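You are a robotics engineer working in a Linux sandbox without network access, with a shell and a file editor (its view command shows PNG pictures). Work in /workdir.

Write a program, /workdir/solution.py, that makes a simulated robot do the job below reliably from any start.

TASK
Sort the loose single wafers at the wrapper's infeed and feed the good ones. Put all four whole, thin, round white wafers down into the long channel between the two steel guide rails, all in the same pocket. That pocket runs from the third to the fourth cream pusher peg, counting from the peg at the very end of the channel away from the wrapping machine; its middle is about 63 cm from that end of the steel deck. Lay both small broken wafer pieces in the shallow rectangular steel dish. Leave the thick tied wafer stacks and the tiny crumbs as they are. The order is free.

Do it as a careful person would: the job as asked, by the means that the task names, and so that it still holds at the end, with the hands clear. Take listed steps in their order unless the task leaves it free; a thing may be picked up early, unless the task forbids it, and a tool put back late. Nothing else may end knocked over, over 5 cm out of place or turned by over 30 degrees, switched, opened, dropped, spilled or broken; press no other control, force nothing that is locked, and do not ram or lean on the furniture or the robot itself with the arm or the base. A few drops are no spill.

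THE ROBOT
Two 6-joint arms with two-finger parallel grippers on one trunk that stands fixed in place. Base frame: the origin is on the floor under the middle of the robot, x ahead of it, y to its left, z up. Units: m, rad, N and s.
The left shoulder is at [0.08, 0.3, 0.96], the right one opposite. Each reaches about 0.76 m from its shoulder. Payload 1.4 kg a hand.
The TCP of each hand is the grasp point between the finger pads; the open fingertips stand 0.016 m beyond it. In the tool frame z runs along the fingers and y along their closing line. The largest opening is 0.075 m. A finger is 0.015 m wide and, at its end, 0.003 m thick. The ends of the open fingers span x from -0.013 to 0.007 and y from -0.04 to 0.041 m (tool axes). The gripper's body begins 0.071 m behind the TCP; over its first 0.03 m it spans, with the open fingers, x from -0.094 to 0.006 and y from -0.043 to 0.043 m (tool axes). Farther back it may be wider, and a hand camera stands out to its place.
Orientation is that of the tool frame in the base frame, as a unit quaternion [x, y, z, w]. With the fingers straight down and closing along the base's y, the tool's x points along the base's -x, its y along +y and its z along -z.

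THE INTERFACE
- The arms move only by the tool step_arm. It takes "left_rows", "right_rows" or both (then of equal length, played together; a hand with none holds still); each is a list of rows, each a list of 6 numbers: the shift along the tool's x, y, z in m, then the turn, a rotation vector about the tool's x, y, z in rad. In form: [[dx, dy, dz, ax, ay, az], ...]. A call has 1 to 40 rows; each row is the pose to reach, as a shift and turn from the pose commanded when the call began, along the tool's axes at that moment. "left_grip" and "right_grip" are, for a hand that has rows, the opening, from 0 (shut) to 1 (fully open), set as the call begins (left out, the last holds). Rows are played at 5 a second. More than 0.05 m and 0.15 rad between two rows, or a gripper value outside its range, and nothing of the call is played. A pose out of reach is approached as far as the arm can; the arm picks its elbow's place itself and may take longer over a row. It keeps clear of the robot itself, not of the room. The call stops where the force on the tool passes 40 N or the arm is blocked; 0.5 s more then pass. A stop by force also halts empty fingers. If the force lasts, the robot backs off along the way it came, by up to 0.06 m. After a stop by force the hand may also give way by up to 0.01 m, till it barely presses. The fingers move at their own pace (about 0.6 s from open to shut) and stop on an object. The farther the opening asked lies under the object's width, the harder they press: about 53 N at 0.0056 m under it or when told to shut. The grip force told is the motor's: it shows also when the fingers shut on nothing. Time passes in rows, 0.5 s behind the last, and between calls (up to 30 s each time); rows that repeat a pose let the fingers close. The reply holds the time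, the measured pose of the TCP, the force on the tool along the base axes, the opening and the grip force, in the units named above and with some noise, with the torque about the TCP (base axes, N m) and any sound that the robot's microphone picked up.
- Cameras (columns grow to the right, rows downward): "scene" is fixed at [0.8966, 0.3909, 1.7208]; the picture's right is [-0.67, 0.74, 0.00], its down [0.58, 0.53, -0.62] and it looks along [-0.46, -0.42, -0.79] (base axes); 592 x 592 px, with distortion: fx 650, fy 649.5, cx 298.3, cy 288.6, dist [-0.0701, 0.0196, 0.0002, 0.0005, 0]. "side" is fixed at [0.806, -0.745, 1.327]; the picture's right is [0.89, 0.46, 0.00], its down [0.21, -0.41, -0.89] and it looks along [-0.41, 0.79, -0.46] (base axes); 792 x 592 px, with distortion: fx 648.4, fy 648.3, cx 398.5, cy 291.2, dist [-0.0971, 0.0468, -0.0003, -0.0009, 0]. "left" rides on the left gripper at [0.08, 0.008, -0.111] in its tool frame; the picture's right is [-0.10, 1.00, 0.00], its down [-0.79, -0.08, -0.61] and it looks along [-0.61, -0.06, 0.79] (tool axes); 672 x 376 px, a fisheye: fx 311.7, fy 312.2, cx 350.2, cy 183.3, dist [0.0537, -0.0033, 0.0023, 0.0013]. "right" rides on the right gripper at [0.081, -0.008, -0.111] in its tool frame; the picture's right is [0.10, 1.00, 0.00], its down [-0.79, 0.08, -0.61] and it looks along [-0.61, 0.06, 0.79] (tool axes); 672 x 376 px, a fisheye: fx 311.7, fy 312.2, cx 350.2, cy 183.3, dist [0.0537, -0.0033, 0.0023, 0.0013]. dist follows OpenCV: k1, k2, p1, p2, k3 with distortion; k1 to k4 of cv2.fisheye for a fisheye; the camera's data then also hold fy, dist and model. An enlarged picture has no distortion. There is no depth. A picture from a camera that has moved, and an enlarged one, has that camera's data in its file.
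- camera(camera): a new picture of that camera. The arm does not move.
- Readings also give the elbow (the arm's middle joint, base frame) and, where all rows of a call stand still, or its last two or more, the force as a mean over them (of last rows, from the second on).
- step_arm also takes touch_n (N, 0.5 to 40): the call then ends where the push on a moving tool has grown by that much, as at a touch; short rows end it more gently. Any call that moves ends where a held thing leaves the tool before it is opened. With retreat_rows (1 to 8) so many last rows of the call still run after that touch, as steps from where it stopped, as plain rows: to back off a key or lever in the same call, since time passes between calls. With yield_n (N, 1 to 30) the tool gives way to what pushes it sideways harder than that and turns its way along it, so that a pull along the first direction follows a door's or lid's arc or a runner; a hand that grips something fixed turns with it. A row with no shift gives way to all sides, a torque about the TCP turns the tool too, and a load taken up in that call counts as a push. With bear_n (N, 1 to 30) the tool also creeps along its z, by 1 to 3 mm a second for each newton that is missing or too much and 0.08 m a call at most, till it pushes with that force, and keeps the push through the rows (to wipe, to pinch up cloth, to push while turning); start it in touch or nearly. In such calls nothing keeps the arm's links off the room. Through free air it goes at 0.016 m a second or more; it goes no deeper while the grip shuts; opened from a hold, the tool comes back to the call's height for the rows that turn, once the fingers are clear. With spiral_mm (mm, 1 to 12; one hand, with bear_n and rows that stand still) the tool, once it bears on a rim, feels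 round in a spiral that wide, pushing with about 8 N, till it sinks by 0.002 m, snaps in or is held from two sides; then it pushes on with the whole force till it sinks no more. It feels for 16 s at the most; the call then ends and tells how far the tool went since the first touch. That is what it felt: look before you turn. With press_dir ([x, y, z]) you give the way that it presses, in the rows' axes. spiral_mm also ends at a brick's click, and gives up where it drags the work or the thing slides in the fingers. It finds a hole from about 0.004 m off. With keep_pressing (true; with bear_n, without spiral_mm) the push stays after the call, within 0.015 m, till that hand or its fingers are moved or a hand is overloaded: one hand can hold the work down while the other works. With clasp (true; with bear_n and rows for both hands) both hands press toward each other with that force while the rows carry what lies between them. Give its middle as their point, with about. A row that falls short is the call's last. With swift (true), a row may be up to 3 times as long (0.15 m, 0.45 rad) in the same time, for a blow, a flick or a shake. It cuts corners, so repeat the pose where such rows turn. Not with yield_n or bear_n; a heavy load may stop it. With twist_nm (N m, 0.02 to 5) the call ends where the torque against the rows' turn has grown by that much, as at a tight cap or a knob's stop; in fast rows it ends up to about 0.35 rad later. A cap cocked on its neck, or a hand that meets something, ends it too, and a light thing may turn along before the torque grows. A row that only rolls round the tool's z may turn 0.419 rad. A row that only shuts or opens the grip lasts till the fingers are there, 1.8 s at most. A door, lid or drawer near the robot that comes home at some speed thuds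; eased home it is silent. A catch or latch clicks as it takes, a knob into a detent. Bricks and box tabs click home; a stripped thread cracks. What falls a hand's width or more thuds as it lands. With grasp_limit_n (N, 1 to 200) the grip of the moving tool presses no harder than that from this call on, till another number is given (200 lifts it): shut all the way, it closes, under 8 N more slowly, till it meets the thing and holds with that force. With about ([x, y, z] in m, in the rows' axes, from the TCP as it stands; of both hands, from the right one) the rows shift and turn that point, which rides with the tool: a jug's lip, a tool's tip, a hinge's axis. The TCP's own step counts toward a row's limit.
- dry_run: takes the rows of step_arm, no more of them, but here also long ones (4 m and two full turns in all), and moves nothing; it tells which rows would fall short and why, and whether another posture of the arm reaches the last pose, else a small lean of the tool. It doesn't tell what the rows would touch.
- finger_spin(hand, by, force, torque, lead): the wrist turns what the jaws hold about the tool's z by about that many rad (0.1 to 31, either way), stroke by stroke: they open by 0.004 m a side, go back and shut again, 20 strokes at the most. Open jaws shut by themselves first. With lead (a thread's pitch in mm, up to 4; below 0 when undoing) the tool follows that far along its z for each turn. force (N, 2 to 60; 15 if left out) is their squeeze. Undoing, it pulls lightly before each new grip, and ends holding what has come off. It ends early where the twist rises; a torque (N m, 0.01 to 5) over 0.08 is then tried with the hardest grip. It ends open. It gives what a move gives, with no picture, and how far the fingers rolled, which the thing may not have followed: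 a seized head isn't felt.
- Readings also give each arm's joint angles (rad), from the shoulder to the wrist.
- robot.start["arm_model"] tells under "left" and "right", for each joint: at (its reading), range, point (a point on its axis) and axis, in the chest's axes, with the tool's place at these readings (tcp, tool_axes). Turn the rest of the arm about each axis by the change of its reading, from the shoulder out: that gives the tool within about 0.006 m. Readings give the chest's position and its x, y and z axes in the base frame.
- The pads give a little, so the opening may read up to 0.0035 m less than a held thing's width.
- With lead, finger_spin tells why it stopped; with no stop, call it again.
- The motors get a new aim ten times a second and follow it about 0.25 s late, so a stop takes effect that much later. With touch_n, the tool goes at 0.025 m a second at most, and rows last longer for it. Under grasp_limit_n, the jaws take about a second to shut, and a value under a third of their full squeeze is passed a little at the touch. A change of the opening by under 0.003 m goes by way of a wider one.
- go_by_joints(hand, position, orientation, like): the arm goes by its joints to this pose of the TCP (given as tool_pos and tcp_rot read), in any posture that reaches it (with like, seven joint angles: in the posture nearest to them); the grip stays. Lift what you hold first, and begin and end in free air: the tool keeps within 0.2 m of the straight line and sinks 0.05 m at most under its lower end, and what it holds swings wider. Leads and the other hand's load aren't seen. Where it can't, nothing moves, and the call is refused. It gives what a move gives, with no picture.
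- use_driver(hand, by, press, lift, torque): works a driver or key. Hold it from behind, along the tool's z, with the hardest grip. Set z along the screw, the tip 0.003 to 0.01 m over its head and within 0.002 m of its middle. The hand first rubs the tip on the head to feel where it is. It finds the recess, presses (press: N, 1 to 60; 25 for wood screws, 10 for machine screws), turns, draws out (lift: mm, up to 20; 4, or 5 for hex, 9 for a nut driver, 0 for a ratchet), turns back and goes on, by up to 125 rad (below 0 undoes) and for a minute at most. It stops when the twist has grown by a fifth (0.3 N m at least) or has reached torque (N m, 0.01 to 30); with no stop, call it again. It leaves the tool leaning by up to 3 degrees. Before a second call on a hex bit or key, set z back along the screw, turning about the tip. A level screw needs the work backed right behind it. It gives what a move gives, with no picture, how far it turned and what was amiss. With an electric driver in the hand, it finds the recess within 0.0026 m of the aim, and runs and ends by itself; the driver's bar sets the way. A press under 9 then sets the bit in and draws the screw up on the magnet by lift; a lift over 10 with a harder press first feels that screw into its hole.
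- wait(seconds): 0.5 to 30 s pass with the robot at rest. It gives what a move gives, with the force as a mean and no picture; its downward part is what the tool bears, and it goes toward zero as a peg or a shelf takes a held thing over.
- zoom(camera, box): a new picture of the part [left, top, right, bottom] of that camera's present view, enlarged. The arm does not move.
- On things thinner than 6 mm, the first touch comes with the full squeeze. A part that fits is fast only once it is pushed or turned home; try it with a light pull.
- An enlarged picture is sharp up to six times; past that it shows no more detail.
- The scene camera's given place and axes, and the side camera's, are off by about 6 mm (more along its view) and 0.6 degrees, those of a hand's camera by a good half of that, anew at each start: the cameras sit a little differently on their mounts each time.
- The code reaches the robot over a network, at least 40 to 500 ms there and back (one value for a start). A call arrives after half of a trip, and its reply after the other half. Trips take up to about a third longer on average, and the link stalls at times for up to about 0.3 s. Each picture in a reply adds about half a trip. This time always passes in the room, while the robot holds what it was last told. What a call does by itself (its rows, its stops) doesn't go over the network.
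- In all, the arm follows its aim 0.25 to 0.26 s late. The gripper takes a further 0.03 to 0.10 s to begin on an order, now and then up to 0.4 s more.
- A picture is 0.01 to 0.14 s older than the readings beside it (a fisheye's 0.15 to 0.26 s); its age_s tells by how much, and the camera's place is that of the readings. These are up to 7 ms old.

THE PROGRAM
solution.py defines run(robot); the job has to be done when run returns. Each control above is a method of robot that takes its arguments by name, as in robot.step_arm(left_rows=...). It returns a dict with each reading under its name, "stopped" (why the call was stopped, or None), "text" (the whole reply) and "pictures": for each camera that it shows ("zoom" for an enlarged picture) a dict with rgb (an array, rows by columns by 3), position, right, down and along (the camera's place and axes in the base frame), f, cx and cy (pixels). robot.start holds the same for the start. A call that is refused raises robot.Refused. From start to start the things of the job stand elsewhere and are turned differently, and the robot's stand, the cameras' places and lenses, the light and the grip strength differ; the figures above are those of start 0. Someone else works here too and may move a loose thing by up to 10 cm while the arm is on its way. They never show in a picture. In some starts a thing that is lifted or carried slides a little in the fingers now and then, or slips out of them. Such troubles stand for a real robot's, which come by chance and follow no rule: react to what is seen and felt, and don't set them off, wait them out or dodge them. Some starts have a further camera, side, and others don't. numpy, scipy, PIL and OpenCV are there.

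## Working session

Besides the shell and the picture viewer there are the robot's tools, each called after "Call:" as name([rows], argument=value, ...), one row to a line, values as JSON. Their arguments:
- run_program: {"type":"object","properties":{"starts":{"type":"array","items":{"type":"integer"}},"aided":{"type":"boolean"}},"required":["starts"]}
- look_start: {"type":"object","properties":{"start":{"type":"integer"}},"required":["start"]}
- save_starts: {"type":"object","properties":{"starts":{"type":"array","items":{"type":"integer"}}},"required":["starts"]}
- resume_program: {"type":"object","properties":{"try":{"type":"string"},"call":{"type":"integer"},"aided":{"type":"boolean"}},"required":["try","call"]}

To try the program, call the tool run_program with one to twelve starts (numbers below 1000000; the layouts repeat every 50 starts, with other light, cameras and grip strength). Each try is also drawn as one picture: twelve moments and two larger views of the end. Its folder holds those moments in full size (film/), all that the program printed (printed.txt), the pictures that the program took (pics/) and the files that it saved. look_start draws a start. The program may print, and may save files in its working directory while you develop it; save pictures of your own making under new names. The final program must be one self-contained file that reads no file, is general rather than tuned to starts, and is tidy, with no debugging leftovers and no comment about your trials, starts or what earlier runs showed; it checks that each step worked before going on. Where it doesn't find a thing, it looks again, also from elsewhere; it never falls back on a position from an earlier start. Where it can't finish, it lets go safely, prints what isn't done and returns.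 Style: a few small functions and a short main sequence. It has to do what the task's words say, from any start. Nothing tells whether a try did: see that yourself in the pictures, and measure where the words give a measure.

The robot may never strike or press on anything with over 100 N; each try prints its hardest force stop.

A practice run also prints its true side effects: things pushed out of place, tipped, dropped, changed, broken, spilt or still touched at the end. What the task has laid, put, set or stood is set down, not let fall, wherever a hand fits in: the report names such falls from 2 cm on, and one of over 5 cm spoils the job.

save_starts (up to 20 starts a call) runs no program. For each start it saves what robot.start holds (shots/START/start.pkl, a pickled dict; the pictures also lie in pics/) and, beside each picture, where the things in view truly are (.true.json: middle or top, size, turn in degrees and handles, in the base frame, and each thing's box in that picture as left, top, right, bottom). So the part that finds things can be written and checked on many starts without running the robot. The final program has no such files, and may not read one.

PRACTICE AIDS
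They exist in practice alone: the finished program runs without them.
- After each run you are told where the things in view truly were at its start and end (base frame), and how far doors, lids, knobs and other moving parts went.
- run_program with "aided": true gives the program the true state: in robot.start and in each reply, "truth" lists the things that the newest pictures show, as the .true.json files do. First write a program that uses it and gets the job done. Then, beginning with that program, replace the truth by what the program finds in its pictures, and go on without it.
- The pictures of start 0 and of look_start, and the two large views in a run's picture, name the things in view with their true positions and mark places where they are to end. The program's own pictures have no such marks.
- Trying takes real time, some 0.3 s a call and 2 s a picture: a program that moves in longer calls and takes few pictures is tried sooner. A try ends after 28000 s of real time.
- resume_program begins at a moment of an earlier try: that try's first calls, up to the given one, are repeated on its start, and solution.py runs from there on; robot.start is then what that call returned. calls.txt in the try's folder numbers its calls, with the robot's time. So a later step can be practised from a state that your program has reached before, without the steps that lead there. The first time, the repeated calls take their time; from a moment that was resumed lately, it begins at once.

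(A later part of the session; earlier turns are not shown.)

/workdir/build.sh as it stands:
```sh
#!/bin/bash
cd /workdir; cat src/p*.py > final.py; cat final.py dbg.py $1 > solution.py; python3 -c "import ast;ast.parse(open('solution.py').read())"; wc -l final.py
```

Call:
run_program(starts=[30,31,32,33,34,35,36,37,38,39])

```text
start 30: the program ran to its end; ended at 491 s after 278 calls; force stops 0; side effects: none; picture: runs/042_start30/film.png
truly, at the start (base frame, m): broken wafer middle [0.574, 0.049, 0.882], turned -106.0 degrees; wafer dish top [0.538, 0.292, 0.883], turned -96.0 degrees; broken wafer middle [0.567, 0.118, 0.882], turned -104.0 degrees; single sago wafer middle [0.555, -0.031, 0.882], turned 90.0 degrees; tail feed pocket top [0.75, -0.073, 0.88], turned 90.0 degrees; single sago wafer middle [0.555, -0.121, 0.882], turned 90.0 degrees; single sago wafer middle [0.555, -0.211, 0.882], turned 90.0 degrees; single sago wafer middle [0.574, -0.304, 0.882], turned 174.0 degrees; steel wafer dish middle [0.538, 0.292, 0.892], turned -96.0 degrees; medium tied wafer stack middle [0.55, 0.6, 0.917], turned 90.0 degrees; fanned tied wafer stack middle [0.75, 0.304, 0.916], turned 90.0 degrees; chain pusher middle [0.75, 0.25, 0.882], slid to -0.0 (shut -0.104, open 0.004); chain carrier middle [0.746, -0.277, 0.794], slid to 0.0 (shut -0.363, open 1.749); chain carrier middle [0.746, 0.25, 0.794], slid to 0.0 (shut -0.89, open 1.223); chain pusher middle [0.75, -0.395, 0.882], slid to -0.0 (shut -0.104, open 0.004); chain carrier middle [0.745, 0.368, 0.794], slid to 0.0 (shut -1.008, open 1.104)
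truly, at the end (base frame, m): broken wafer middle [0.545, 0.257, 0.886], turned -94.0 degrees; wafer dish top [0.538, 0.293, 0.883], turned -96.0 degrees; broken wafer middle [0.553, 0.331, 0.886], turned -114.0 degrees; single sago wafer middle [0.753, -0.116, 0.887], turned 77.0 degrees; tail feed pocket top [0.75, -0.073, 0.88], turned 90.0 degrees; single sago wafer middle [0.747, -0.116, 0.882], turned 80.0 degrees; single sago wafer middle [0.748, -0.117, 0.891], turned 84.0 degrees; single sago wafer middle [0.747, -0.117, 0.896], turned 172.0 degrees; steel wafer dish middle [0.538, 0.293, 0.892], turned -96.0 degrees; medium tied wafer stack middle [0.55, 0.6, 0.917], turned 90.0 degrees; fanned tied wafer stack middle [0.75, 0.304, 0.916], turned 90.0 degrees; chain pusher middle [0.75, 0.25, 0.882], slid to -0.0 (shut -0.104, open 0.004); chain pusher middle [0.75, -0.395, 0.882], slid to -0.0 (shut -0.104, open 0.004); chain pusher middle [0.75, -0.18, 0.882], slid to -0.0 (shut -0.104, open 0.004); chain pusher middle [0.75, 0.465, 0.882], slid to -0.0 (shut -0.104, open 0.004); chain carrier middle [0.746, -0.277, 0.794], slid to 0.0 (shut -0.363, open 1.749)
truly, parts that move: chain pusher slides from -104 (shut) to 4 (open) mm: -0 at the start, -0 to -0 on the way, -0 at the end; chain carrier slides from -363 (shut) to 1749 (open) mm: 0 at the start, 0 to 0 on the way, 0 at the end; chain carrier slides from -890 (shut) to 1223 (open) mm: 0 at the start, 0 to 0 on the way, 0 at the end; chain carrier slides from -1008 (shut) to 1104 (open) mm: 0 at the start, 0 to 0 on the way, 0 at the end; chain carrier slides from -793 (shut) to 1320 (open) mm: 0 at the start, 0 to 0 on the way, 0 at the end; chain carrier slides from -460 (shut) to 1653 (open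) mm: 0 at the start, 0 to 0 on the way, 0 at the end; chain carrier slides from -675 (shut) to 1438 (open) mm: 0 at the start, 0 to 0 on the way, 0 at the end; chain carrier slides from -578 (shut) to 1534 (open) mm: 0 at the start, 0 to 0 on the way, 0 at the end
Done: the whole wafers lie in the pocket and the broken pieces in the dish.

start 31: the program ran to its end; ended at 459 s after 271 calls; force stops 0; side effects: none; picture: runs/042_start31/film.png
truly, at the start (base frame, m): broken wafer middle [0.458, 0.154, 0.882], turned -172.0 degrees; wafer dish top [0.463, 0.38, 0.883], turned 90.0 degrees; broken wafer middle [0.456, 0.229, 0.882], turned -150.0 degrees; single sago wafer middle [0.463, 0.06, 0.882], turned 90.0 degrees; tail feed pocket top [0.65, 0.027, 0.88], turned 90.0 degrees; single sago wafer middle [0.463, -0.03, 0.882], turned 90.0 degrees; single sago wafer middle [0.463, -0.12, 0.882], turned 90.0 degrees; single sago wafer middle [0.467, -0.215, 0.882], turned -167.0 degrees; steel wafer dish middle [0.463, 0.38, 0.892], turned 90.0 degrees; chain pusher middle [0.65, -0.295, 0.882], slid to -0.0 (shut -0.104, open 0.004); chain pusher middle [0.65, 0.35, 0.882], slid to -0.0 (shut -0.104, open 0.004); chain carrier middle [0.646, -0.295, 0.794], slid to 0.0 (shut -0.244, open 1.868); chain carrier middle [0.646, 0.253, 0.794], slid to 0.0 (shut -0.793, open 1.32); fanned tied wafer stack middle [0.65, 0.404, 0.916], turned 90.0 degrees; chain carrier middle [0.646, -0.177, 0.794], slid to 0.0 (shut -0.363, open 1.749); chain pusher middle [0.65, 0.135, 0.882], slid to -0.0 (shut -0.104, open 0.004)
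truly, at the end (base frame, m): broken wafer middle [0.429, 0.341, 0.886], turned -159.0 degrees; wafer dish top [0.463, 0.383, 0.883], turned 90.0 degrees; broken wafer middle [0.437, 0.41, 0.886], turned -158.0 degrees; single sago wafer middle [0.653, 0.023, 0.882], turned 70.0 degrees; tail feed pocket top [0.65, 0.027, 0.88], turned 90.0 degrees; single sago wafer middle [0.651, 0.024, 0.887], turned 76.0 degrees; single sago wafer middle [0.653, 0.023, 0.891], turned 82.0 degrees; single sago wafer middle [0.646, 0.019, 0.896], turned -171.0 degrees; steel wafer dish middle [0.463, 0.383, 0.892], turned 90.0 degrees; chain pusher middle [0.65, -0.295, 0.882], slid to -0.0 (shut -0.104, open 0.004); fanned tied wafer stack middle [0.65, 0.404, 0.916], turned 90.0 degrees; chain pusher middle [0.65, 0.35, 0.882], slid to -0.0 (shut -0.104, open 0.004); chain pusher middle [0.65, 0.135, 0.882], slid to -0.0 (shut -0.104, open 0.004); chain carrier middle [0.646, -0.295, 0.794], slid to 0.0 (shut -0.244, open 1.868)
truly, parts that move: chain pusher slides from -104 (shut) to 4 (open) mm: -0 at the start, -0 to -0 on the way, -0 at the end; chain carrier slides from -244 (shut) to 1868 (open) mm: 0 at the start, 0 to 0 on the way, 0 at the end; chain carrier slides from -793 (shut) to 1320 (open) mm: 0 at the start, 0 to 0 on the way, 0 at the end; chain carrier slides from -363 (shut) to 1749 (open) mm: 0 at the start, 0 to 0 on the way, 0 at the end; chain carrier slides from -675 (shut) to 1438 (open) mm: 0 at the start, 0 to 0 on the way, 0 at the end; sliding guide rail slides from 0 (shut) to 30 (open) mm: 0 at the start, 0 to 0 on the way, 0 at the end; chain carrier slides from -578 (shut) to 1534 (open) mm: 0 at the start, 0 to 0 on the way, 0 at the end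; chain carrier slides from -460 (shut) to 1653 (open) mm: 0 at the start, 0 to 0 on the way, 0 at the end
Done: the whole wafers lie in the pocket and the broken pieces in the dish.

start 32: the program ran to its end; ended at 457 s after 284 calls; force stops 0; side effects: none; picture: runs/042_start32/film.png
truly, at the start (base frame, m): broken wafer middle [0.463, 0.127, 0.882], turned 94.0 degrees; wafer dish top [0.443, 0.43, 0.883], turned 96.0 degrees; broken wafer middle [0.457, 0.191, 0.882], turned -126.0 degrees; single sago wafer middle [0.455, 0.06, 0.882], turned 90.0 degrees; tail feed pocket top [0.65, 0.027, 0.88], turned 90.0 degrees; single sago wafer middle [0.455, -0.03, 0.882], turned 90.0 degrees; single sago wafer middle [0.455, -0.12, 0.882], turned 90.0 degrees; single sago wafer middle [0.455, -0.21, 0.882], turned 90.0 degrees; steel wafer dish middle [0.443, 0.43, 0.892], turned 96.0 degrees; chain pusher middle [0.65, -0.295, 0.882], slid to -0.0 (shut -0.104, open 0.004); chain pusher middle [0.65, 0.35, 0.882], slid to -0.0 (shut -0.104, open 0.004); chain carrier middle [0.646, -0.295, 0.794], slid to 0.0 (shut -0.244, open 1.868); chain carrier middle [0.646, 0.253, 0.794], slid to 0.0 (shut -0.793, open 1.32); chain carrier middle [0.646, 0.35, 0.794], slid to 0.0 (shut -0.89, open 1.223); fanned tied wafer stack middle [0.65, 0.404, 0.916], turned 90.0 degrees; chain carrier middle [0.646, -0.177, 0.794], slid to 0.0 (shut -0.363, open 1.749)
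truly, at the end (base frame, m): broken wafer middle [0.44, 0.388, 0.886], turned 103.0 degrees; wafer dish top [0.443, 0.431, 0.883], turned 96.0 degrees; broken wafer middle [0.45, 0.466, 0.886], turned -106.0 degrees; single sago wafer middle [0.653, 0.02, 0.882], turned 63.0 degrees; tail feed pocket top [0.65, 0.027, 0.88], turned 90.0 degrees; single sago wafer middle [0.647, 0.022, 0.887], turned 73.0 degrees; single sago wafer middle [0.648, 0.024, 0.891], turned 81.0 degrees; single sago wafer middle [0.648, 0.016, 0.896], turned 80.0 degrees; steel wafer dish middle [0.443, 0.431, 0.892], turned 96.0 degrees; chain pusher middle [0.65, -0.295, 0.882], slid to -0.0 (shut -0.104, open 0.004); fanned tied wafer stack middle [0.65, 0.404, 0.916], turned 90.0 degrees; chain pusher middle [0.65, 0.35, 0.882], slid to -0.0 (shut -0.104, open 0.004); chain pusher middle [0.65, 0.135, 0.882], slid to -0.0 (shut -0.104, open 0.004); chain carrier middle [0.646, -0.295, 0.794], slid to 0.0 (shut -0.244, open 1.868)
truly, parts that move: chain pusher slides from -104 (shut) to 4 (open) mm: -0 at the start, -0 to -0 on the way, -0 at the end; chain carrier slides from -244 (shut) to 1868 (open) mm: 0 at the start, 0 to 0 on the way, 0 at the end; chain carrier slides from -793 (shut) to 1320 (open) mm: 0 at the start, 0 to 0 on the way, 0 at the end; chain carrier slides from -890 (shut) to 1223 (open) mm: 0 at the start, 0 to 0 on the way, 0 at the end; chain carrier slides from -363 (shut) to 1749 (open) mm: 0 at the start, 0 to 0 on the way, 0 at the end; chain carrier slides from -675 (shut) to 1438 (open) mm: 0 at the start, 0 to 0 on the way, 0 at the end; chain carrier slides from -578 (shut) to 1534 (open) mm: 0 at the start, 0 to 0 on the way, 0 at the end; sliding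 guide rail slides from 0 (shut) to 30 (open) mm: 0 at the start, 0 to 0 on the way, 0 at the end
Done: the whole wafers lie in the pocket and the broken pieces in the dish.

start 33: the program ran to its end; ended at 412 s after 272 calls; force stops 0; side effects: none; picture: runs/042_start33/film.png
truly, at the start (base frame, m): broken wafer middle [0.471, 0.107, 0.882], turned -173.0 degrees; wafer dish top [0.455, 0.348, 0.883], turned 90.0 degrees; broken wafer middle [0.476, 0.182, 0.882], turned -6.0 degrees; single sago wafer middle [0.455, 0.028, 0.882], turned 90.0 degrees; tail feed pocket top [0.65, -0.023, 0.88], turned 90.0 degrees; single sago wafer middle [0.455, -0.062, 0.882], turned 90.0 degrees; single sago wafer middle [0.455, -0.152, 0.882], turned 90.0 degrees; single sago wafer middle [0.47, -0.256, 0.882], turned 73.0 degrees; steel wafer dish middle [0.455, 0.348, 0.892], turned 90.0 degrees; chain pusher middle [0.65, -0.345, 0.882], slid to -0.0 (shut -0.104, open 0.004); chain pusher middle [0.65, 0.3, 0.882], slid to -0.0 (shut -0.104, open 0.004); fanned tied wafer stack middle [0.65, 0.354, 0.916], turned 90.0 degrees; chain carrier middle [0.646, -0.345, 0.794], slid to 0.0 (shut -0.244, open 1.868); chain carrier middle [0.646, 0.3, 0.794], slid to 0.0 (shut -0.89, open 1.223); chain carrier middle [0.646, -0.227, 0.794], slid to 0.0 (shut -0.363, open 1.749); chain carrier middle [0.646, 0.418, 0.794], slid to 0.0 (shut -1.008, open 1.104)
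truly, at the end (base frame, m): broken wafer middle [0.449, 0.311, 0.886], turned -164.0 degrees; wafer dish top [0.455, 0.348, 0.883], turned 90.0 degrees; broken wafer middle [0.452, 0.386, 0.886], turned 13.0 degrees; single sago wafer middle [0.653, -0.02, 0.882], turned 68.0 degrees; tail feed pocket top [0.65, -0.023, 0.88], turned 90.0 degrees; single sago wafer middle [0.652, -0.016, 0.887], turned 68.0 degrees; single sago wafer middle [0.649, -0.018, 0.891], turned 76.0 degrees; single sago wafer middle [0.652, -0.016, 0.896], turned 70.0 degrees; steel wafer dish middle [0.455, 0.348, 0.892], turned 90.0 degrees; fanned tied wafer stack middle [0.65, 0.354, 0.916], turned 90.0 degrees; chain pusher middle [0.65, -0.345, 0.882], slid to -0.0 (shut -0.104, open 0.004); chain pusher middle [0.65, 0.3, 0.882], slid to -0.0 (shut -0.104, open 0.004); medium tied wafer stack middle [0.45, 0.65, 0.917], turned 90.0 degrees; chain pusher middle [0.65, -0.13, 0.882], slid to -0.0 (shut -0.104, open 0.004); chain carrier middle [0.646, -0.345, 0.794], slid to 0.0 (shut -0.244, open 1.868); chain carrier middle [0.646, -0.227, 0.794], slid to 0.0 (shut -0.363, open 1.749)
truly, parts that move: chain pusher slides from -104 (shut) to 4 (open) mm: -0 at the start, -0 to -0 on the way, -0 at the end; chain carrier slides from -244 (shut) to 1868 (open) mm: 0 at the start, 0 to 0 on the way, 0 at the end; chain carrier slides from -890 (shut) to 1223 (open) mm: 0 at the start, 0 to 0 on the way, 0 at the end; chain carrier slides from -363 (shut) to 1749 (open) mm: 0 at the start, 0 to 0 on the way, 0 at the end; chain carrier slides from -1008 (shut) to 1104 (open) mm: 0 at the start, 0 to 0 on the way, 0 at the end; chain carrier slides from -460 (shut) to 1653 (open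) mm: 0 at the start, 0 to 0 on the way, 0 at the end; chain carrier slides from -675 (shut) to 1438 (open) mm: 0 at the start, 0 to 0 on the way, 0 at the end; chain carrier slides from -578 (shut) to 1534 (open) mm: 0 at the start, 0 to 0 on the way, 0 at the end
A wafer was missed: it is no longer there.
Done: the whole wafers lie in the pocket and the broken pieces in the dish.

start 34: the program ran to its end; ended at 455 s after 267 calls; force stops 0; side effects: none; picture: runs/042_start34/film.png
truly, at the start (base frame, m): broken wafer middle [0.542, 0.061, 0.882], turned -36.0 degrees; wafer dish top [0.555, 0.293, 0.883], turned 90.0 degrees; broken wafer middle [0.547, 0.132, 0.882], turned -122.0 degrees; single sago wafer middle [0.555, -0.027, 0.882], turned 90.0 degrees; tail feed pocket top [0.75, -0.073, 0.88], turned 90.0 degrees; single sago wafer middle [0.555, -0.117, 0.882], turned 90.0 degrees; single sago wafer middle [0.555, -0.207, 0.882], turned 90.0 degrees; single sago wafer middle [0.551, -0.319, 0.882], turned 125.0 degrees; steel wafer dish middle [0.555, 0.293, 0.892], turned 90.0 degrees; medium tied wafer stack middle [0.55, 0.6, 0.917], turned 90.0 degrees; fanned tied wafer stack middle [0.75, 0.304, 0.916], turned 90.0 degrees; chain pusher middle [0.75, 0.25, 0.882], slid to -0.0 (shut -0.104, open 0.004); chain carrier middle [0.746, -0.277, 0.794], slid to 0.0 (shut -0.363, open 1.749); chain carrier middle [0.746, 0.25, 0.794], slid to 0.0 (shut -0.89, open 1.223); chain pusher middle [0.75, -0.395, 0.882], slid to -0.0 (shut -0.104, open 0.004); chain pusher middle [0.75, -0.277, 0.782], slid to -0.0 (shut -0.004, open 0.104)
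truly, at the end (base frame, m): broken wafer middle [0.565, 0.256, 0.886], turned 7.0 degrees; wafer dish top [0.555, 0.295, 0.883], turned 90.0 degrees; broken wafer middle [0.543, 0.323, 0.886], turned -111.0 degrees; single sago wafer middle [0.753, -0.119, 0.891], turned 79.0 degrees; tail feed pocket top [0.75, -0.073, 0.88], turned 90.0 degrees; single sago wafer middle [0.753, -0.121, 0.882], turned 81.0 degrees; single sago wafer middle [0.75, -0.121, 0.887], turned 83.0 degrees; single sago wafer middle [0.747, -0.12, 0.896], turned 126.0 degrees; steel wafer dish middle [0.555, 0.295, 0.892], turned 90.0 degrees; medium tied wafer stack middle [0.55, 0.6, 0.917], turned 90.0 degrees; fanned tied wafer stack middle [0.75, 0.304, 0.916], turned 90.0 degrees; chain pusher middle [0.75, -0.395, 0.882], slid to -0.0 (shut -0.104, open 0.004); chain pusher middle [0.75, 0.25, 0.882], slid to -0.0 (shut -0.104, open 0.004); chain pusher middle [0.75, -0.18, 0.882], slid to -0.0 (shut -0.104, open 0.004); chain pusher middle [0.75, 0.465, 0.882], slid to -0.0 (shut -0.104, open 0.004); chain carrier middle [0.746, -0.277, 0.794], slid to 0.0 (shut -0.363, open 1.749)
truly, parts that move: chain pusher slides from -104 (shut) to 4 (open) mm: -0 at the start, -0 to -0 on the way, -0 at the end; chain carrier slides from -363 (shut) to 1749 (open) mm: 0 at the start, 0 to 0 on the way, 0 at the end; chain carrier slides from -890 (shut) to 1223 (open) mm: 0 at the start, 0 to 0 on the way, 0 at the end; chain pusher slides from -4 (shut) to 104 (open) mm: -0 at the start, -0 to -0 on the way, -0 at the end; chain carrier slides from -793 (shut) to 1320 (open) mm: 0 at the start, 0 to 0 on the way, 0 at the end; chain carrier slides from -1104 (shut) to 1008 (open) mm: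 0 at the start, 0 to 0 on the way, 0 at the end; chain carrier slides from -460 (shut) to 1653 (open) mm: 0 at the start, 0 to 0 on the way, 0 at the end; chain carrier slides from -675 (shut) to 1438 (open) mm: 0 at the start, 0 to 0 on the way, 0 at the end
Done: the whole wafers lie in the pocket and the broken pieces in the dish.

start 35: the program ran to its end; ended at 499 s after 291 calls; force stops 0; side effects: none; picture: runs/042_start35/film.png
truly, at the start (base frame, m): broken wafer middle [0.456, 0.147, 0.882], turned -114.0 degrees; wafer dish top [0.455, 0.362, 0.883], turned 90.0 degrees; broken wafer middle [0.434, 0.213, 0.882], turned -85.0 degrees; single sago wafer middle [0.455, 0.042, 0.882], turned 90.0 degrees; tail feed pocket top [0.65, 0.027, 0.88], turned 90.0 degrees; single sago wafer middle [0.455, -0.048, 0.882], turned 90.0 degrees; single sago wafer middle [0.455, -0.138, 0.882], turned 90.0 degrees; single sago wafer middle [0.455, -0.228, 0.882], turned 90.0 degrees; steel wafer dish middle [0.455, 0.362, 0.892], turned 90.0 degrees; chain pusher middle [0.65, -0.295, 0.882], slid to -0.0 (shut -0.104, open 0.004); chain pusher middle [0.65, 0.35, 0.882], slid to -0.0 (shut -0.104, open 0.004); chain carrier middle [0.646, -0.295, 0.794], slid to 0.0 (shut -0.244, open 1.868); chain carrier middle [0.646, 0.253, 0.794], slid to 0.0 (shut -0.793, open 1.32); fanned tied wafer stack middle [0.65, 0.404, 0.916], turned 90.0 degrees; chain carrier middle [0.646, -0.392, 0.794], slid to 0.0 (shut -0.148, open 1.965); chain carrier middle [0.646, -0.177, 0.794], slid to 0.0 (shut -0.363, open 1.749)
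truly, at the end (base frame, m): broken wafer middle [0.473, 0.328, 0.886], turned -95.0 degrees; wafer dish top [0.456, 0.359, 0.883], turned 90.0 degrees; broken wafer middle [0.473, 0.4, 0.886], turned -112.0 degrees; single sago wafer middle [0.653, 0.027, 0.887], turned 75.0 degrees; tail feed pocket top [0.65, 0.027, 0.88], turned 90.0 degrees; single sago wafer middle [0.65, 0.026, 0.882], turned 82.0 degrees; single sago wafer middle [0.65, 0.025, 0.891], turned 78.0 degrees; single sago wafer middle [0.648, 0.023, 0.896], turned 84.0 degrees; steel wafer dish middle [0.456, 0.359, 0.892], turned 90.0 degrees; chain pusher middle [0.65, -0.295, 0.882], slid to -0.0 (shut -0.104, open 0.004); fanned tied wafer stack middle [0.65, 0.404, 0.916], turned 90.0 degrees; chain pusher middle [0.65, 0.35, 0.882], slid to -0.0 (shut -0.104, open 0.004); chain pusher middle [0.65, 0.135, 0.882], slid to -0.0 (shut -0.104, open 0.004); chain carrier middle [0.646, -0.295, 0.794], slid to 0.0 (shut -0.244, open 1.868)
truly, parts that move: chain pusher slides from -104 (shut) to 4 (open) mm: -0 at the start, -0 to -0 on the way, -0 at the end; chain carrier slides from -244 (shut) to 1868 (open) mm: 0 at the start, 0 to 0 on the way, 0 at the end; chain carrier slides from -793 (shut) to 1320 (open) mm: 0 at the start, 0 to 0 on the way, 0 at the end; chain carrier slides from -148 (shut) to 1965 (open) mm: 0 at the start, 0 to 0 on the way, 0 at the end; chain carrier slides from -363 (shut) to 1749 (open) mm: 0 at the start, 0 to 0 on the way, 0 at the end; chain carrier slides from -675 (shut) to 1438 (open) mm: 0 at the start, 0 to 0 on the way, 0 at the end; sliding guide rail slides from 0 (shut) to 30 (open) mm: 0 at the start, 0 to 0 on the way, 0 at the end; chain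 carrier slides from -578 (shut) to 1534 (open) mm: 0 at the start, 0 to 0 on the way, 0 at the end
A wafer was missed: it is no longer there.
Done: the whole wafers lie in the pocket and the broken pieces in the dish.

start 36: the program ran to its end; ended at 448 s after 291 calls; force stops 0; side effects: none; picture: runs/042_start36/film.png
truly, at the start (base frame, m): broken wafer middle [0.453, 0.044, 0.882], turned 90.0 degrees; wafer dish top [0.463, 0.316, 0.883], turned -90.0 degrees; broken wafer middle [0.477, 0.149, 0.882], turned -21.0 degrees; single sago wafer middle [0.455, -0.04, 0.882], turned 90.0 degrees; tail feed pocket top [0.65, -0.073, 0.88], turned 90.0 degrees; single sago wafer middle [0.455, -0.13, 0.882], turned 90.0 degrees; single sago wafer middle [0.455, -0.22, 0.882], turned 90.0 degrees; single sago wafer middle [0.456, -0.325, 0.882], turned -152.0 degrees; steel wafer dish middle [0.463, 0.316, 0.892], turned -90.0 degrees; medium tied wafer stack middle [0.45, 0.6, 0.917], turned 90.0 degrees; fanned tied wafer stack middle [0.65, 0.304, 0.916], turned 90.0 degrees; chain pusher middle [0.65, 0.25, 0.882], slid to -0.0 (shut -0.104, open 0.004); chain carrier middle [0.646, -0.277, 0.794], slid to 0.0 (shut -0.363, open 1.749); chain carrier middle [0.646, 0.25, 0.794], slid to 0.0 (shut -0.89, open 1.223); chain pusher middle [0.65, -0.395, 0.882], slid to -0.0 (shut -0.104, open 0.004); chain pusher middle [0.65, -0.18, 0.882], slid to -0.0 (shut -0.104, open 0.004)
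truly, at the end (base frame, m): broken wafer middle [0.42, 0.28, 0.886], turned 89.0 degrees; wafer dish top [0.463, 0.316, 0.883], turned -90.0 degrees; broken wafer middle [0.44, 0.353, 0.886], turned 18.0 degrees; single sago wafer middle [0.651, -0.069, 0.882], turned 74.0 degrees; tail feed pocket top [0.65, -0.073, 0.88], turned 90.0 degrees; single sago wafer middle [0.646, -0.068, 0.887], turned 79.0 degrees; single sago wafer middle [0.647, -0.07, 0.891], turned 81.0 degrees; single sago wafer middle [0.647, -0.069, 0.896], turned -152.0 degrees; steel wafer dish middle [0.463, 0.316, 0.892], turned -90.0 degrees; medium tied wafer stack middle [0.45, 0.6, 0.917], turned 90.0 degrees; fanned tied wafer stack middle [0.65, 0.304, 0.916], turned 90.0 degrees; chain pusher middle [0.65, 0.25, 0.882], slid to -0.0 (shut -0.104, open 0.004); chain pusher middle [0.65, -0.395, 0.882], slid to -0.0 (shut -0.104, open 0.004); chain pusher middle [0.65, -0.18, 0.882], slid to -0.0 (shut -0.104, open 0.004); chain pusher middle [0.65, 0.465, 0.882], slid to -0.0 (shut -0.104, open 0.004); long tied wafer stack middle [0.65, 0.517, 0.916], turned 90.0 degrees
truly, parts that move: chain pusher slides from -104 (shut) to 4 (open) mm: -0 at the start, -0 to -0 on the way, -0 at the end; chain carrier slides from -363 (shut) to 1749 (open) mm: 0 at the start, 0 to 0 on the way, 0 at the end; chain carrier slides from -890 (shut) to 1223 (open) mm: 0 at the start, 0 to 0 on the way, 0 at the end; chain carrier slides from -793 (shut) to 1320 (open) mm: 0 at the start, 0 to 0 on the way, 0 at the end; chain carrier slides from -460 (shut) to 1653 (open) mm: 0 at the start, 0 to 0 on the way, 0 at the end; chain carrier slides from -675 (shut) to 1438 (open) mm: 0 at the start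, 0 to 0 on the way, 0 at the end; sliding guide rail slides from 0 (shut) to 30 (open) mm: 0 at the start, 0 to 0 on the way, 0 at the end; chain carrier slides from -578 (shut) to 1534 (open) mm: 0 at the start, 0 to 0 on the way, 0 at the end
Done: the whole wafers lie in the pocket and the broken pieces in the dish.

start 37: the program ran to its end; ended at 437 s after 286 calls; force stops 0; side effects: none; picture: runs/042_start37/film.png
truly, at the start (base frame, m): broken wafer middle [0.472, 0.029, 0.882], turned 158.0 degrees; wafer dish top [0.455, 0.262, 0.883], turned 90.0 degrees; broken wafer middle [0.452, 0.089, 0.882], turned 90.0 degrees; single sago wafer middle [0.455, -0.058, 0.882], turned 90.0 degrees; tail feed pocket top [0.65, -0.073, 0.88], turned 90.0 degrees; single sago wafer middle [0.455, -0.148, 0.882], turned 90.0 degrees; single sago wafer middle [0.455, -0.238, 0.882], turned 90.0 degrees; single sago wafer middle [0.455, -0.328, 0.882], turned 90.0 degrees; steel wafer dish middle [0.455, 0.262, 0.892], turned 90.0 degrees; medium tied wafer stack middle [0.45, 0.6, 0.917], turned 90.0 degrees; fanned tied wafer stack middle [0.65, 0.304, 0.916], turned 90.0 degrees; chain pusher middle [0.65, 0.25, 0.882], slid to -0.0 (shut -0.104, open 0.004); chain pusher middle [0.65, -0.395, 0.882], slid to -0.0 (shut -0.104, open 0.004); chain pusher middle [0.65, -0.18, 0.882], slid to -0.0 (shut -0.104, open 0.004); chain pusher middle [0.65, 0.465, 0.882], slid to -0.0 (shut -0.104, open 0.004); long tied wafer stack middle [0.65, 0.517, 0.916], turned 90.0 degrees
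truly, at the end (base frame, m): broken wafer middle [0.441, 0.212, 0.886], turned -169.0 degrees; wafer dish top [0.455, 0.262, 0.883], turned 90.0 degrees; broken wafer middle [0.423, 0.274, 0.886], turned 66.0 degrees; single sago wafer middle [0.646, -0.077, 0.882], turned 75.0 degrees; tail feed pocket top [0.65, -0.073, 0.88], turned 90.0 degrees; single sago wafer middle [0.65, -0.075, 0.887], turned 80.0 degrees; single sago wafer middle [0.652, -0.075, 0.891], turned 85.0 degrees; single sago wafer middle [0.647, -0.076, 0.896], turned 91.0 degrees; steel wafer dish middle [0.455, 0.262, 0.892], turned 90.0 degrees; medium tied wafer stack middle [0.45, 0.6, 0.917], turned 90.0 degrees; fanned tied wafer stack middle [0.65, 0.304, 0.916], turned 90.0 degrees; chain pusher middle [0.65, 0.25, 0.882], slid to -0.0 (shut -0.104, open 0.004); chain pusher middle [0.65, -0.395, 0.882], slid to -0.0 (shut -0.104, open 0.004); chain pusher middle [0.65, -0.18, 0.882], slid to -0.0 (shut -0.104, open 0.004); chain pusher middle [0.65, 0.465, 0.882], slid to -0.0 (shut -0.104, open 0.004)
truly, parts that move: chain pusher slides from -104 (shut) to 4 (open) mm: -0 at the start, -0 to -0 on the way, -0 at the end; sliding guide rail slides from 0 (shut) to 30 (open) mm: 0 at the start, 0 to 0 on the way, 0 at the end; tail clamp knob turns from 0 (shut) to 180 (open) degrees: 0 at the start, 0 to 0 on the way, 0 at the end
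Done: the whole wafers lie in the pocket and the broken pieces in the dish.

start 38: the program ran to its end; ended at 475 s after 302 calls; force stops 0; side effects: none; picture: runs/042_start38/film.png
truly, at the start (base frame, m): broken wafer middle [0.438, 0.144, 0.882], turned 90.0 degrees; wafer dish top [0.44, 0.38, 0.883], turned 90.0 degrees; broken wafer middle [0.459, 0.215, 0.882], turned 37.0 degrees; single sago wafer middle [0.437, 0.072, 0.882], turned 92.0 degrees; tail feed pocket top [0.65, 0.027, 0.88], turned 90.0 degrees; single sago wafer middle [0.44, -0.03, 0.882], turned 90.0 degrees; single sago wafer middle [0.44, -0.12, 0.882], turned 90.0 degrees; single sago wafer middle [0.435, -0.219, 0.882], turned -69.0 degrees; steel wafer dish middle [0.44, 0.38, 0.892], turned 90.0 degrees; chain pusher middle [0.65, -0.295, 0.882], slid to -0.0 (shut -0.104, open 0.004); chain pusher middle [0.65, 0.35, 0.882], slid to -0.0 (shut -0.104, open 0.004); chain carrier middle [0.646, -0.295, 0.794], slid to 0.0 (shut -0.244, open 1.868); chain carrier middle [0.646, 0.253, 0.794], slid to 0.0 (shut -0.793, open 1.32); fanned tied wafer stack middle [0.65, 0.404, 0.916], turned 90.0 degrees; chain pusher middle [0.65, 0.253, 0.782], slid to -0.0 (shut -0.004, open 0.104); chain carrier middle [0.646, -0.392, 0.794], slid to 0.0 (shut -0.148, open 1.965)
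truly, at the end (base frame, m): broken wafer middle [0.432, 0.339, 0.886], turned 95.0 degrees; wafer dish top [0.44, 0.381, 0.883], turned 90.0 degrees; broken wafer middle [0.439, 0.411, 0.886], turned 60.0 degrees; single sago wafer middle [0.653, -0.002, 0.887], turned 63.0 degrees; tail feed pocket top [0.65, 0.027, 0.88], turned 90.0 degrees; single sago wafer middle [0.647, -0.003, 0.882], turned 73.0 degrees; single sago wafer middle [0.648, -0.005, 0.891], turned 80.0 degrees; single sago wafer middle [0.649, -0.001, 0.896], turned -74.0 degrees; steel wafer dish middle [0.44, 0.381, 0.892], turned 90.0 degrees; fanned tied wafer stack middle [0.65, 0.404, 0.916], turned 90.0 degrees; chain pusher middle [0.65, -0.295, 0.882], slid to -0.0 (shut -0.104, open 0.004); chain pusher middle [0.65, 0.35, 0.882], slid to -0.0 (shut -0.104, open 0.004); chain pusher middle [0.65, 0.135, 0.882], slid to -0.0 (shut -0.104, open 0.004); chain carrier middle [0.646, -0.295, 0.794], slid to 0.0 (shut -0.244, open 1.868)
truly, parts that move: chain pusher slides from -104 (shut) to 4 (open) mm: -0 at the start, -0 to -0 on the way, -0 at the end; chain carrier slides from -244 (shut) to 1868 (open) mm: 0 at the start, 0 to 0 on the way, 0 at the end; chain carrier slides from -793 (shut) to 1320 (open) mm: 0 at the start, 0 to 0 on the way, 0 at the end; chain pusher slides from -4 (shut) to 104 (open) mm: -0 at the start, -0 to -0 on the way, -0 at the end; chain carrier slides from -148 (shut) to 1965 (open) mm: 0 at the start, 0 to 0 on the way, 0 at the end; chain carrier slides from -675 (shut) to 1438 (open) mm: 0 at the start, 0 to 0 on the way, 0 at the end; chain carrier slides from -1008 (shut) to 1104 (open) mm: 0 at the start, 0 to 0 on the way, 0 at the end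; chain carrier slides from -363 (shut) to 1749 (open) mm: 0 at the start, 0 to 0 on the way, 0 at the end
Done: the whole wafers lie in the pocket and the broken pieces in the dish.

start 39: the program ran to its end; ended at 663 s after 403 calls; force stops 0; side effects: single sago wafer was let fall 3 cm into its place; single sago wafer was let fall 3 cm into its place; single sago wafer was let fall 2 cm into its place; picture: runs/042_start39/film.png
truly, at the start (base frame, m): broken wafer middle [0.571, 0.136, 0.882], turned -131.0 degrees; wafer dish top [0.529, 0.375, 0.883], turned -90.0 degrees; broken wafer middle [0.567, 0.211, 0.882], turned 112.0 degrees; single sago wafer middle [0.555, 0.06, 0.882], turned 90.0 degrees; tail feed pocket top [0.75, 0.027, 0.88], turned 90.0 degrees; single sago wafer middle [0.555, -0.03, 0.882], turned 90.0 degrees; single sago wafer middle [0.555, -0.12, 0.882], turned 90.0 degrees; single sago wafer middle [0.545, -0.218, 0.882], turned -169.0 degrees; steel wafer dish middle [0.529, 0.375, 0.892], turned -90.0 degrees; wafer crumb middle [0.652, 0.162, 0.926], turned 95.0 degrees; chain pusher middle [0.75, -0.295, 0.882], slid to -0.0 (shut -0.104, open 0.004); chain pusher middle [0.75, 0.35, 0.882], slid to -0.0 (shut -0.104, open 0.004); chain carrier middle [0.746, -0.295, 0.794], slid to 0.0 (shut -0.244, open 1.868); chain carrier middle [0.745, 0.253, 0.794], slid to 0.0 (shut -0.793, open 1.32); fanned tied wafer stack middle [0.75, 0.404, 0.916], turned 90.0 degrees; chain pusher middle [0.75, 0.253, 0.782], slid to -0.0 (shut -0.004, open 0.104)
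truly, at the end (base frame, m): broken wafer middle [0.543, 0.344, 0.886], turned -91.0 degrees; wafer dish top [0.529, 0.377, 0.883], turned -90.0 degrees; broken wafer middle [0.529, 0.413, 0.886], turned 69.0 degrees; single sago wafer middle [0.752, 0.069, 0.882], turned 89.0 degrees; tail feed pocket top [0.75, 0.027, 0.88], turned 90.0 degrees; single sago wafer middle [0.752, 0.071, 0.887], turned 70.0 degrees; single sago wafer middle [0.748, 0.073, 0.896], turned 133.0 degrees; single sago wafer middle [0.752, 0.074, 0.891], turned -145.0 degrees; steel wafer dish middle [0.529, 0.377, 0.892], turned -90.0 degrees; wafer crumb middle [0.652, 0.162, 0.926], turned 95.0 degrees; chain pusher middle [0.75, -0.295, 0.882], slid to -0.0 (shut -0.104, open 0.004); fanned tied wafer stack middle [0.75, 0.404, 0.916], turned 90.0 degrees; chain pusher middle [0.75, 0.35, 0.882], slid to -0.0 (shut -0.104, open 0.004); chain carrier middle [0.746, -0.295, 0.794], slid to 0.0 (shut -0.244, open 1.868); chain pusher middle [0.75, 0.135, 0.882], slid to -0.0 (shut -0.104, open 0.004); chain pusher middle [0.75, -0.509, 0.873], slid to -0.0 (shut -0.095, open 0.013)
truly, parts that move: chain pusher slides from -104 (shut) to 4 (open) mm: -0 at the start, -0 to -0 on the way, -0 at the end; chain carrier slides from -244 (shut) to 1868 (open) mm: 0 at the start, 0 to 0 on the way, 0 at the end; chain carrier slides from -793 (shut) to 1320 (open) mm: 0 at the start, 0 to 0 on the way, 0 at the end; chain pusher slides from -4 (shut) to 104 (open) mm: -0 at the start, -0 to -0 on the way, -0 at the end; chain carrier slides from -675 (shut) to 1438 (open) mm: 0 at the start, 0 to 0 on the way, 0 at the end; chain carrier slides from -363 (shut) to 1749 (open) mm: 0 at the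 start, 0 to 0 on the way, 0 at the end; chain carrier slides from -578 (shut) to 1534 (open) mm: 0 at the start, 0 to 0 on the way, 0 at the end; chain carrier slides from -1008 (shut) to 1104 (open) mm: 0 at the start, 0 to 0 on the way, 0 at the end
A wafer was missed: it is no longer there.
A wafer was missed: it is no longer there.
A wafer was missed: it is no longer there.
Done: the whole wafers lie in the pocket and the broken pieces in the dish.
```

View /workdir/runs/042_start39/film.png

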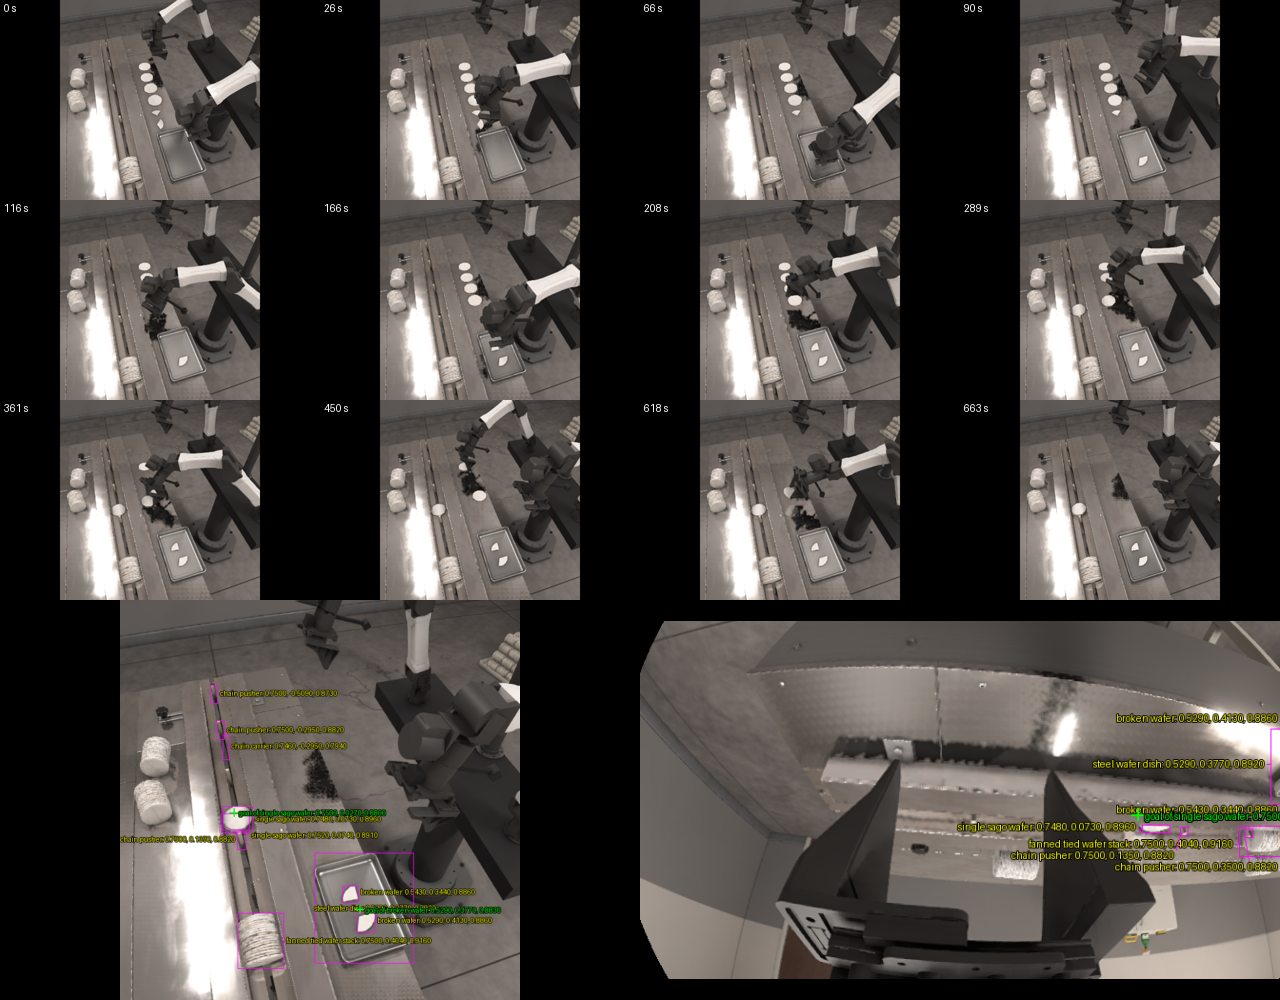

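```bash
cd /workdir; ls runs/042_start39/pics | grep png | tr '\n' ' '; grep -n "camera\|zoom" runs/042_start39/calls.txt | awk '{printf "%s ",$1}' | sed 's/[0-9]*://g'
```

```text
000_left.png 000_right.png 000_scene.png 000_side.png 006_right.png 010_right.png 015_left.png 018_left.png 022_left.png 026_left.png 035_left.png 056_left.png 060_left.png 064_left.png 073_left.png 095_left.png 108_left.png 124_left.png 129_left.png 153_left.png 159_left.png 169_left.png 190_zoom.png 194_left.png 201_left.png 208_right.png 214_right.png 226_right.png 240_right.png 245_left.png 252_left.png 266_left.png 287_zoom.png 291_left.png 299_right.png 307_right.png 320_right.png 334_right.png 339_left.png 346_left.png 351_left.png 357_left.png 371_left.png 389_zoom.png 392_left.png 397_left.png 404_left.png 414_left.png 435_zoom.png 438_left.png 441_left.png 446_right.png 449_right.png 452_zoom.png 5 8 12 15 18 21 28 44 47 50 57 76 87 100 104 125 130 139 158 161 168 174 179 191 203 208 214 228 247 251 258 266 278 291 296 302 307 313 326 343 346 351 357 367 387 390 393 397 400 403 
```

```bash
cd /workdir; ./build.sh
```

```text
921 final.py
```

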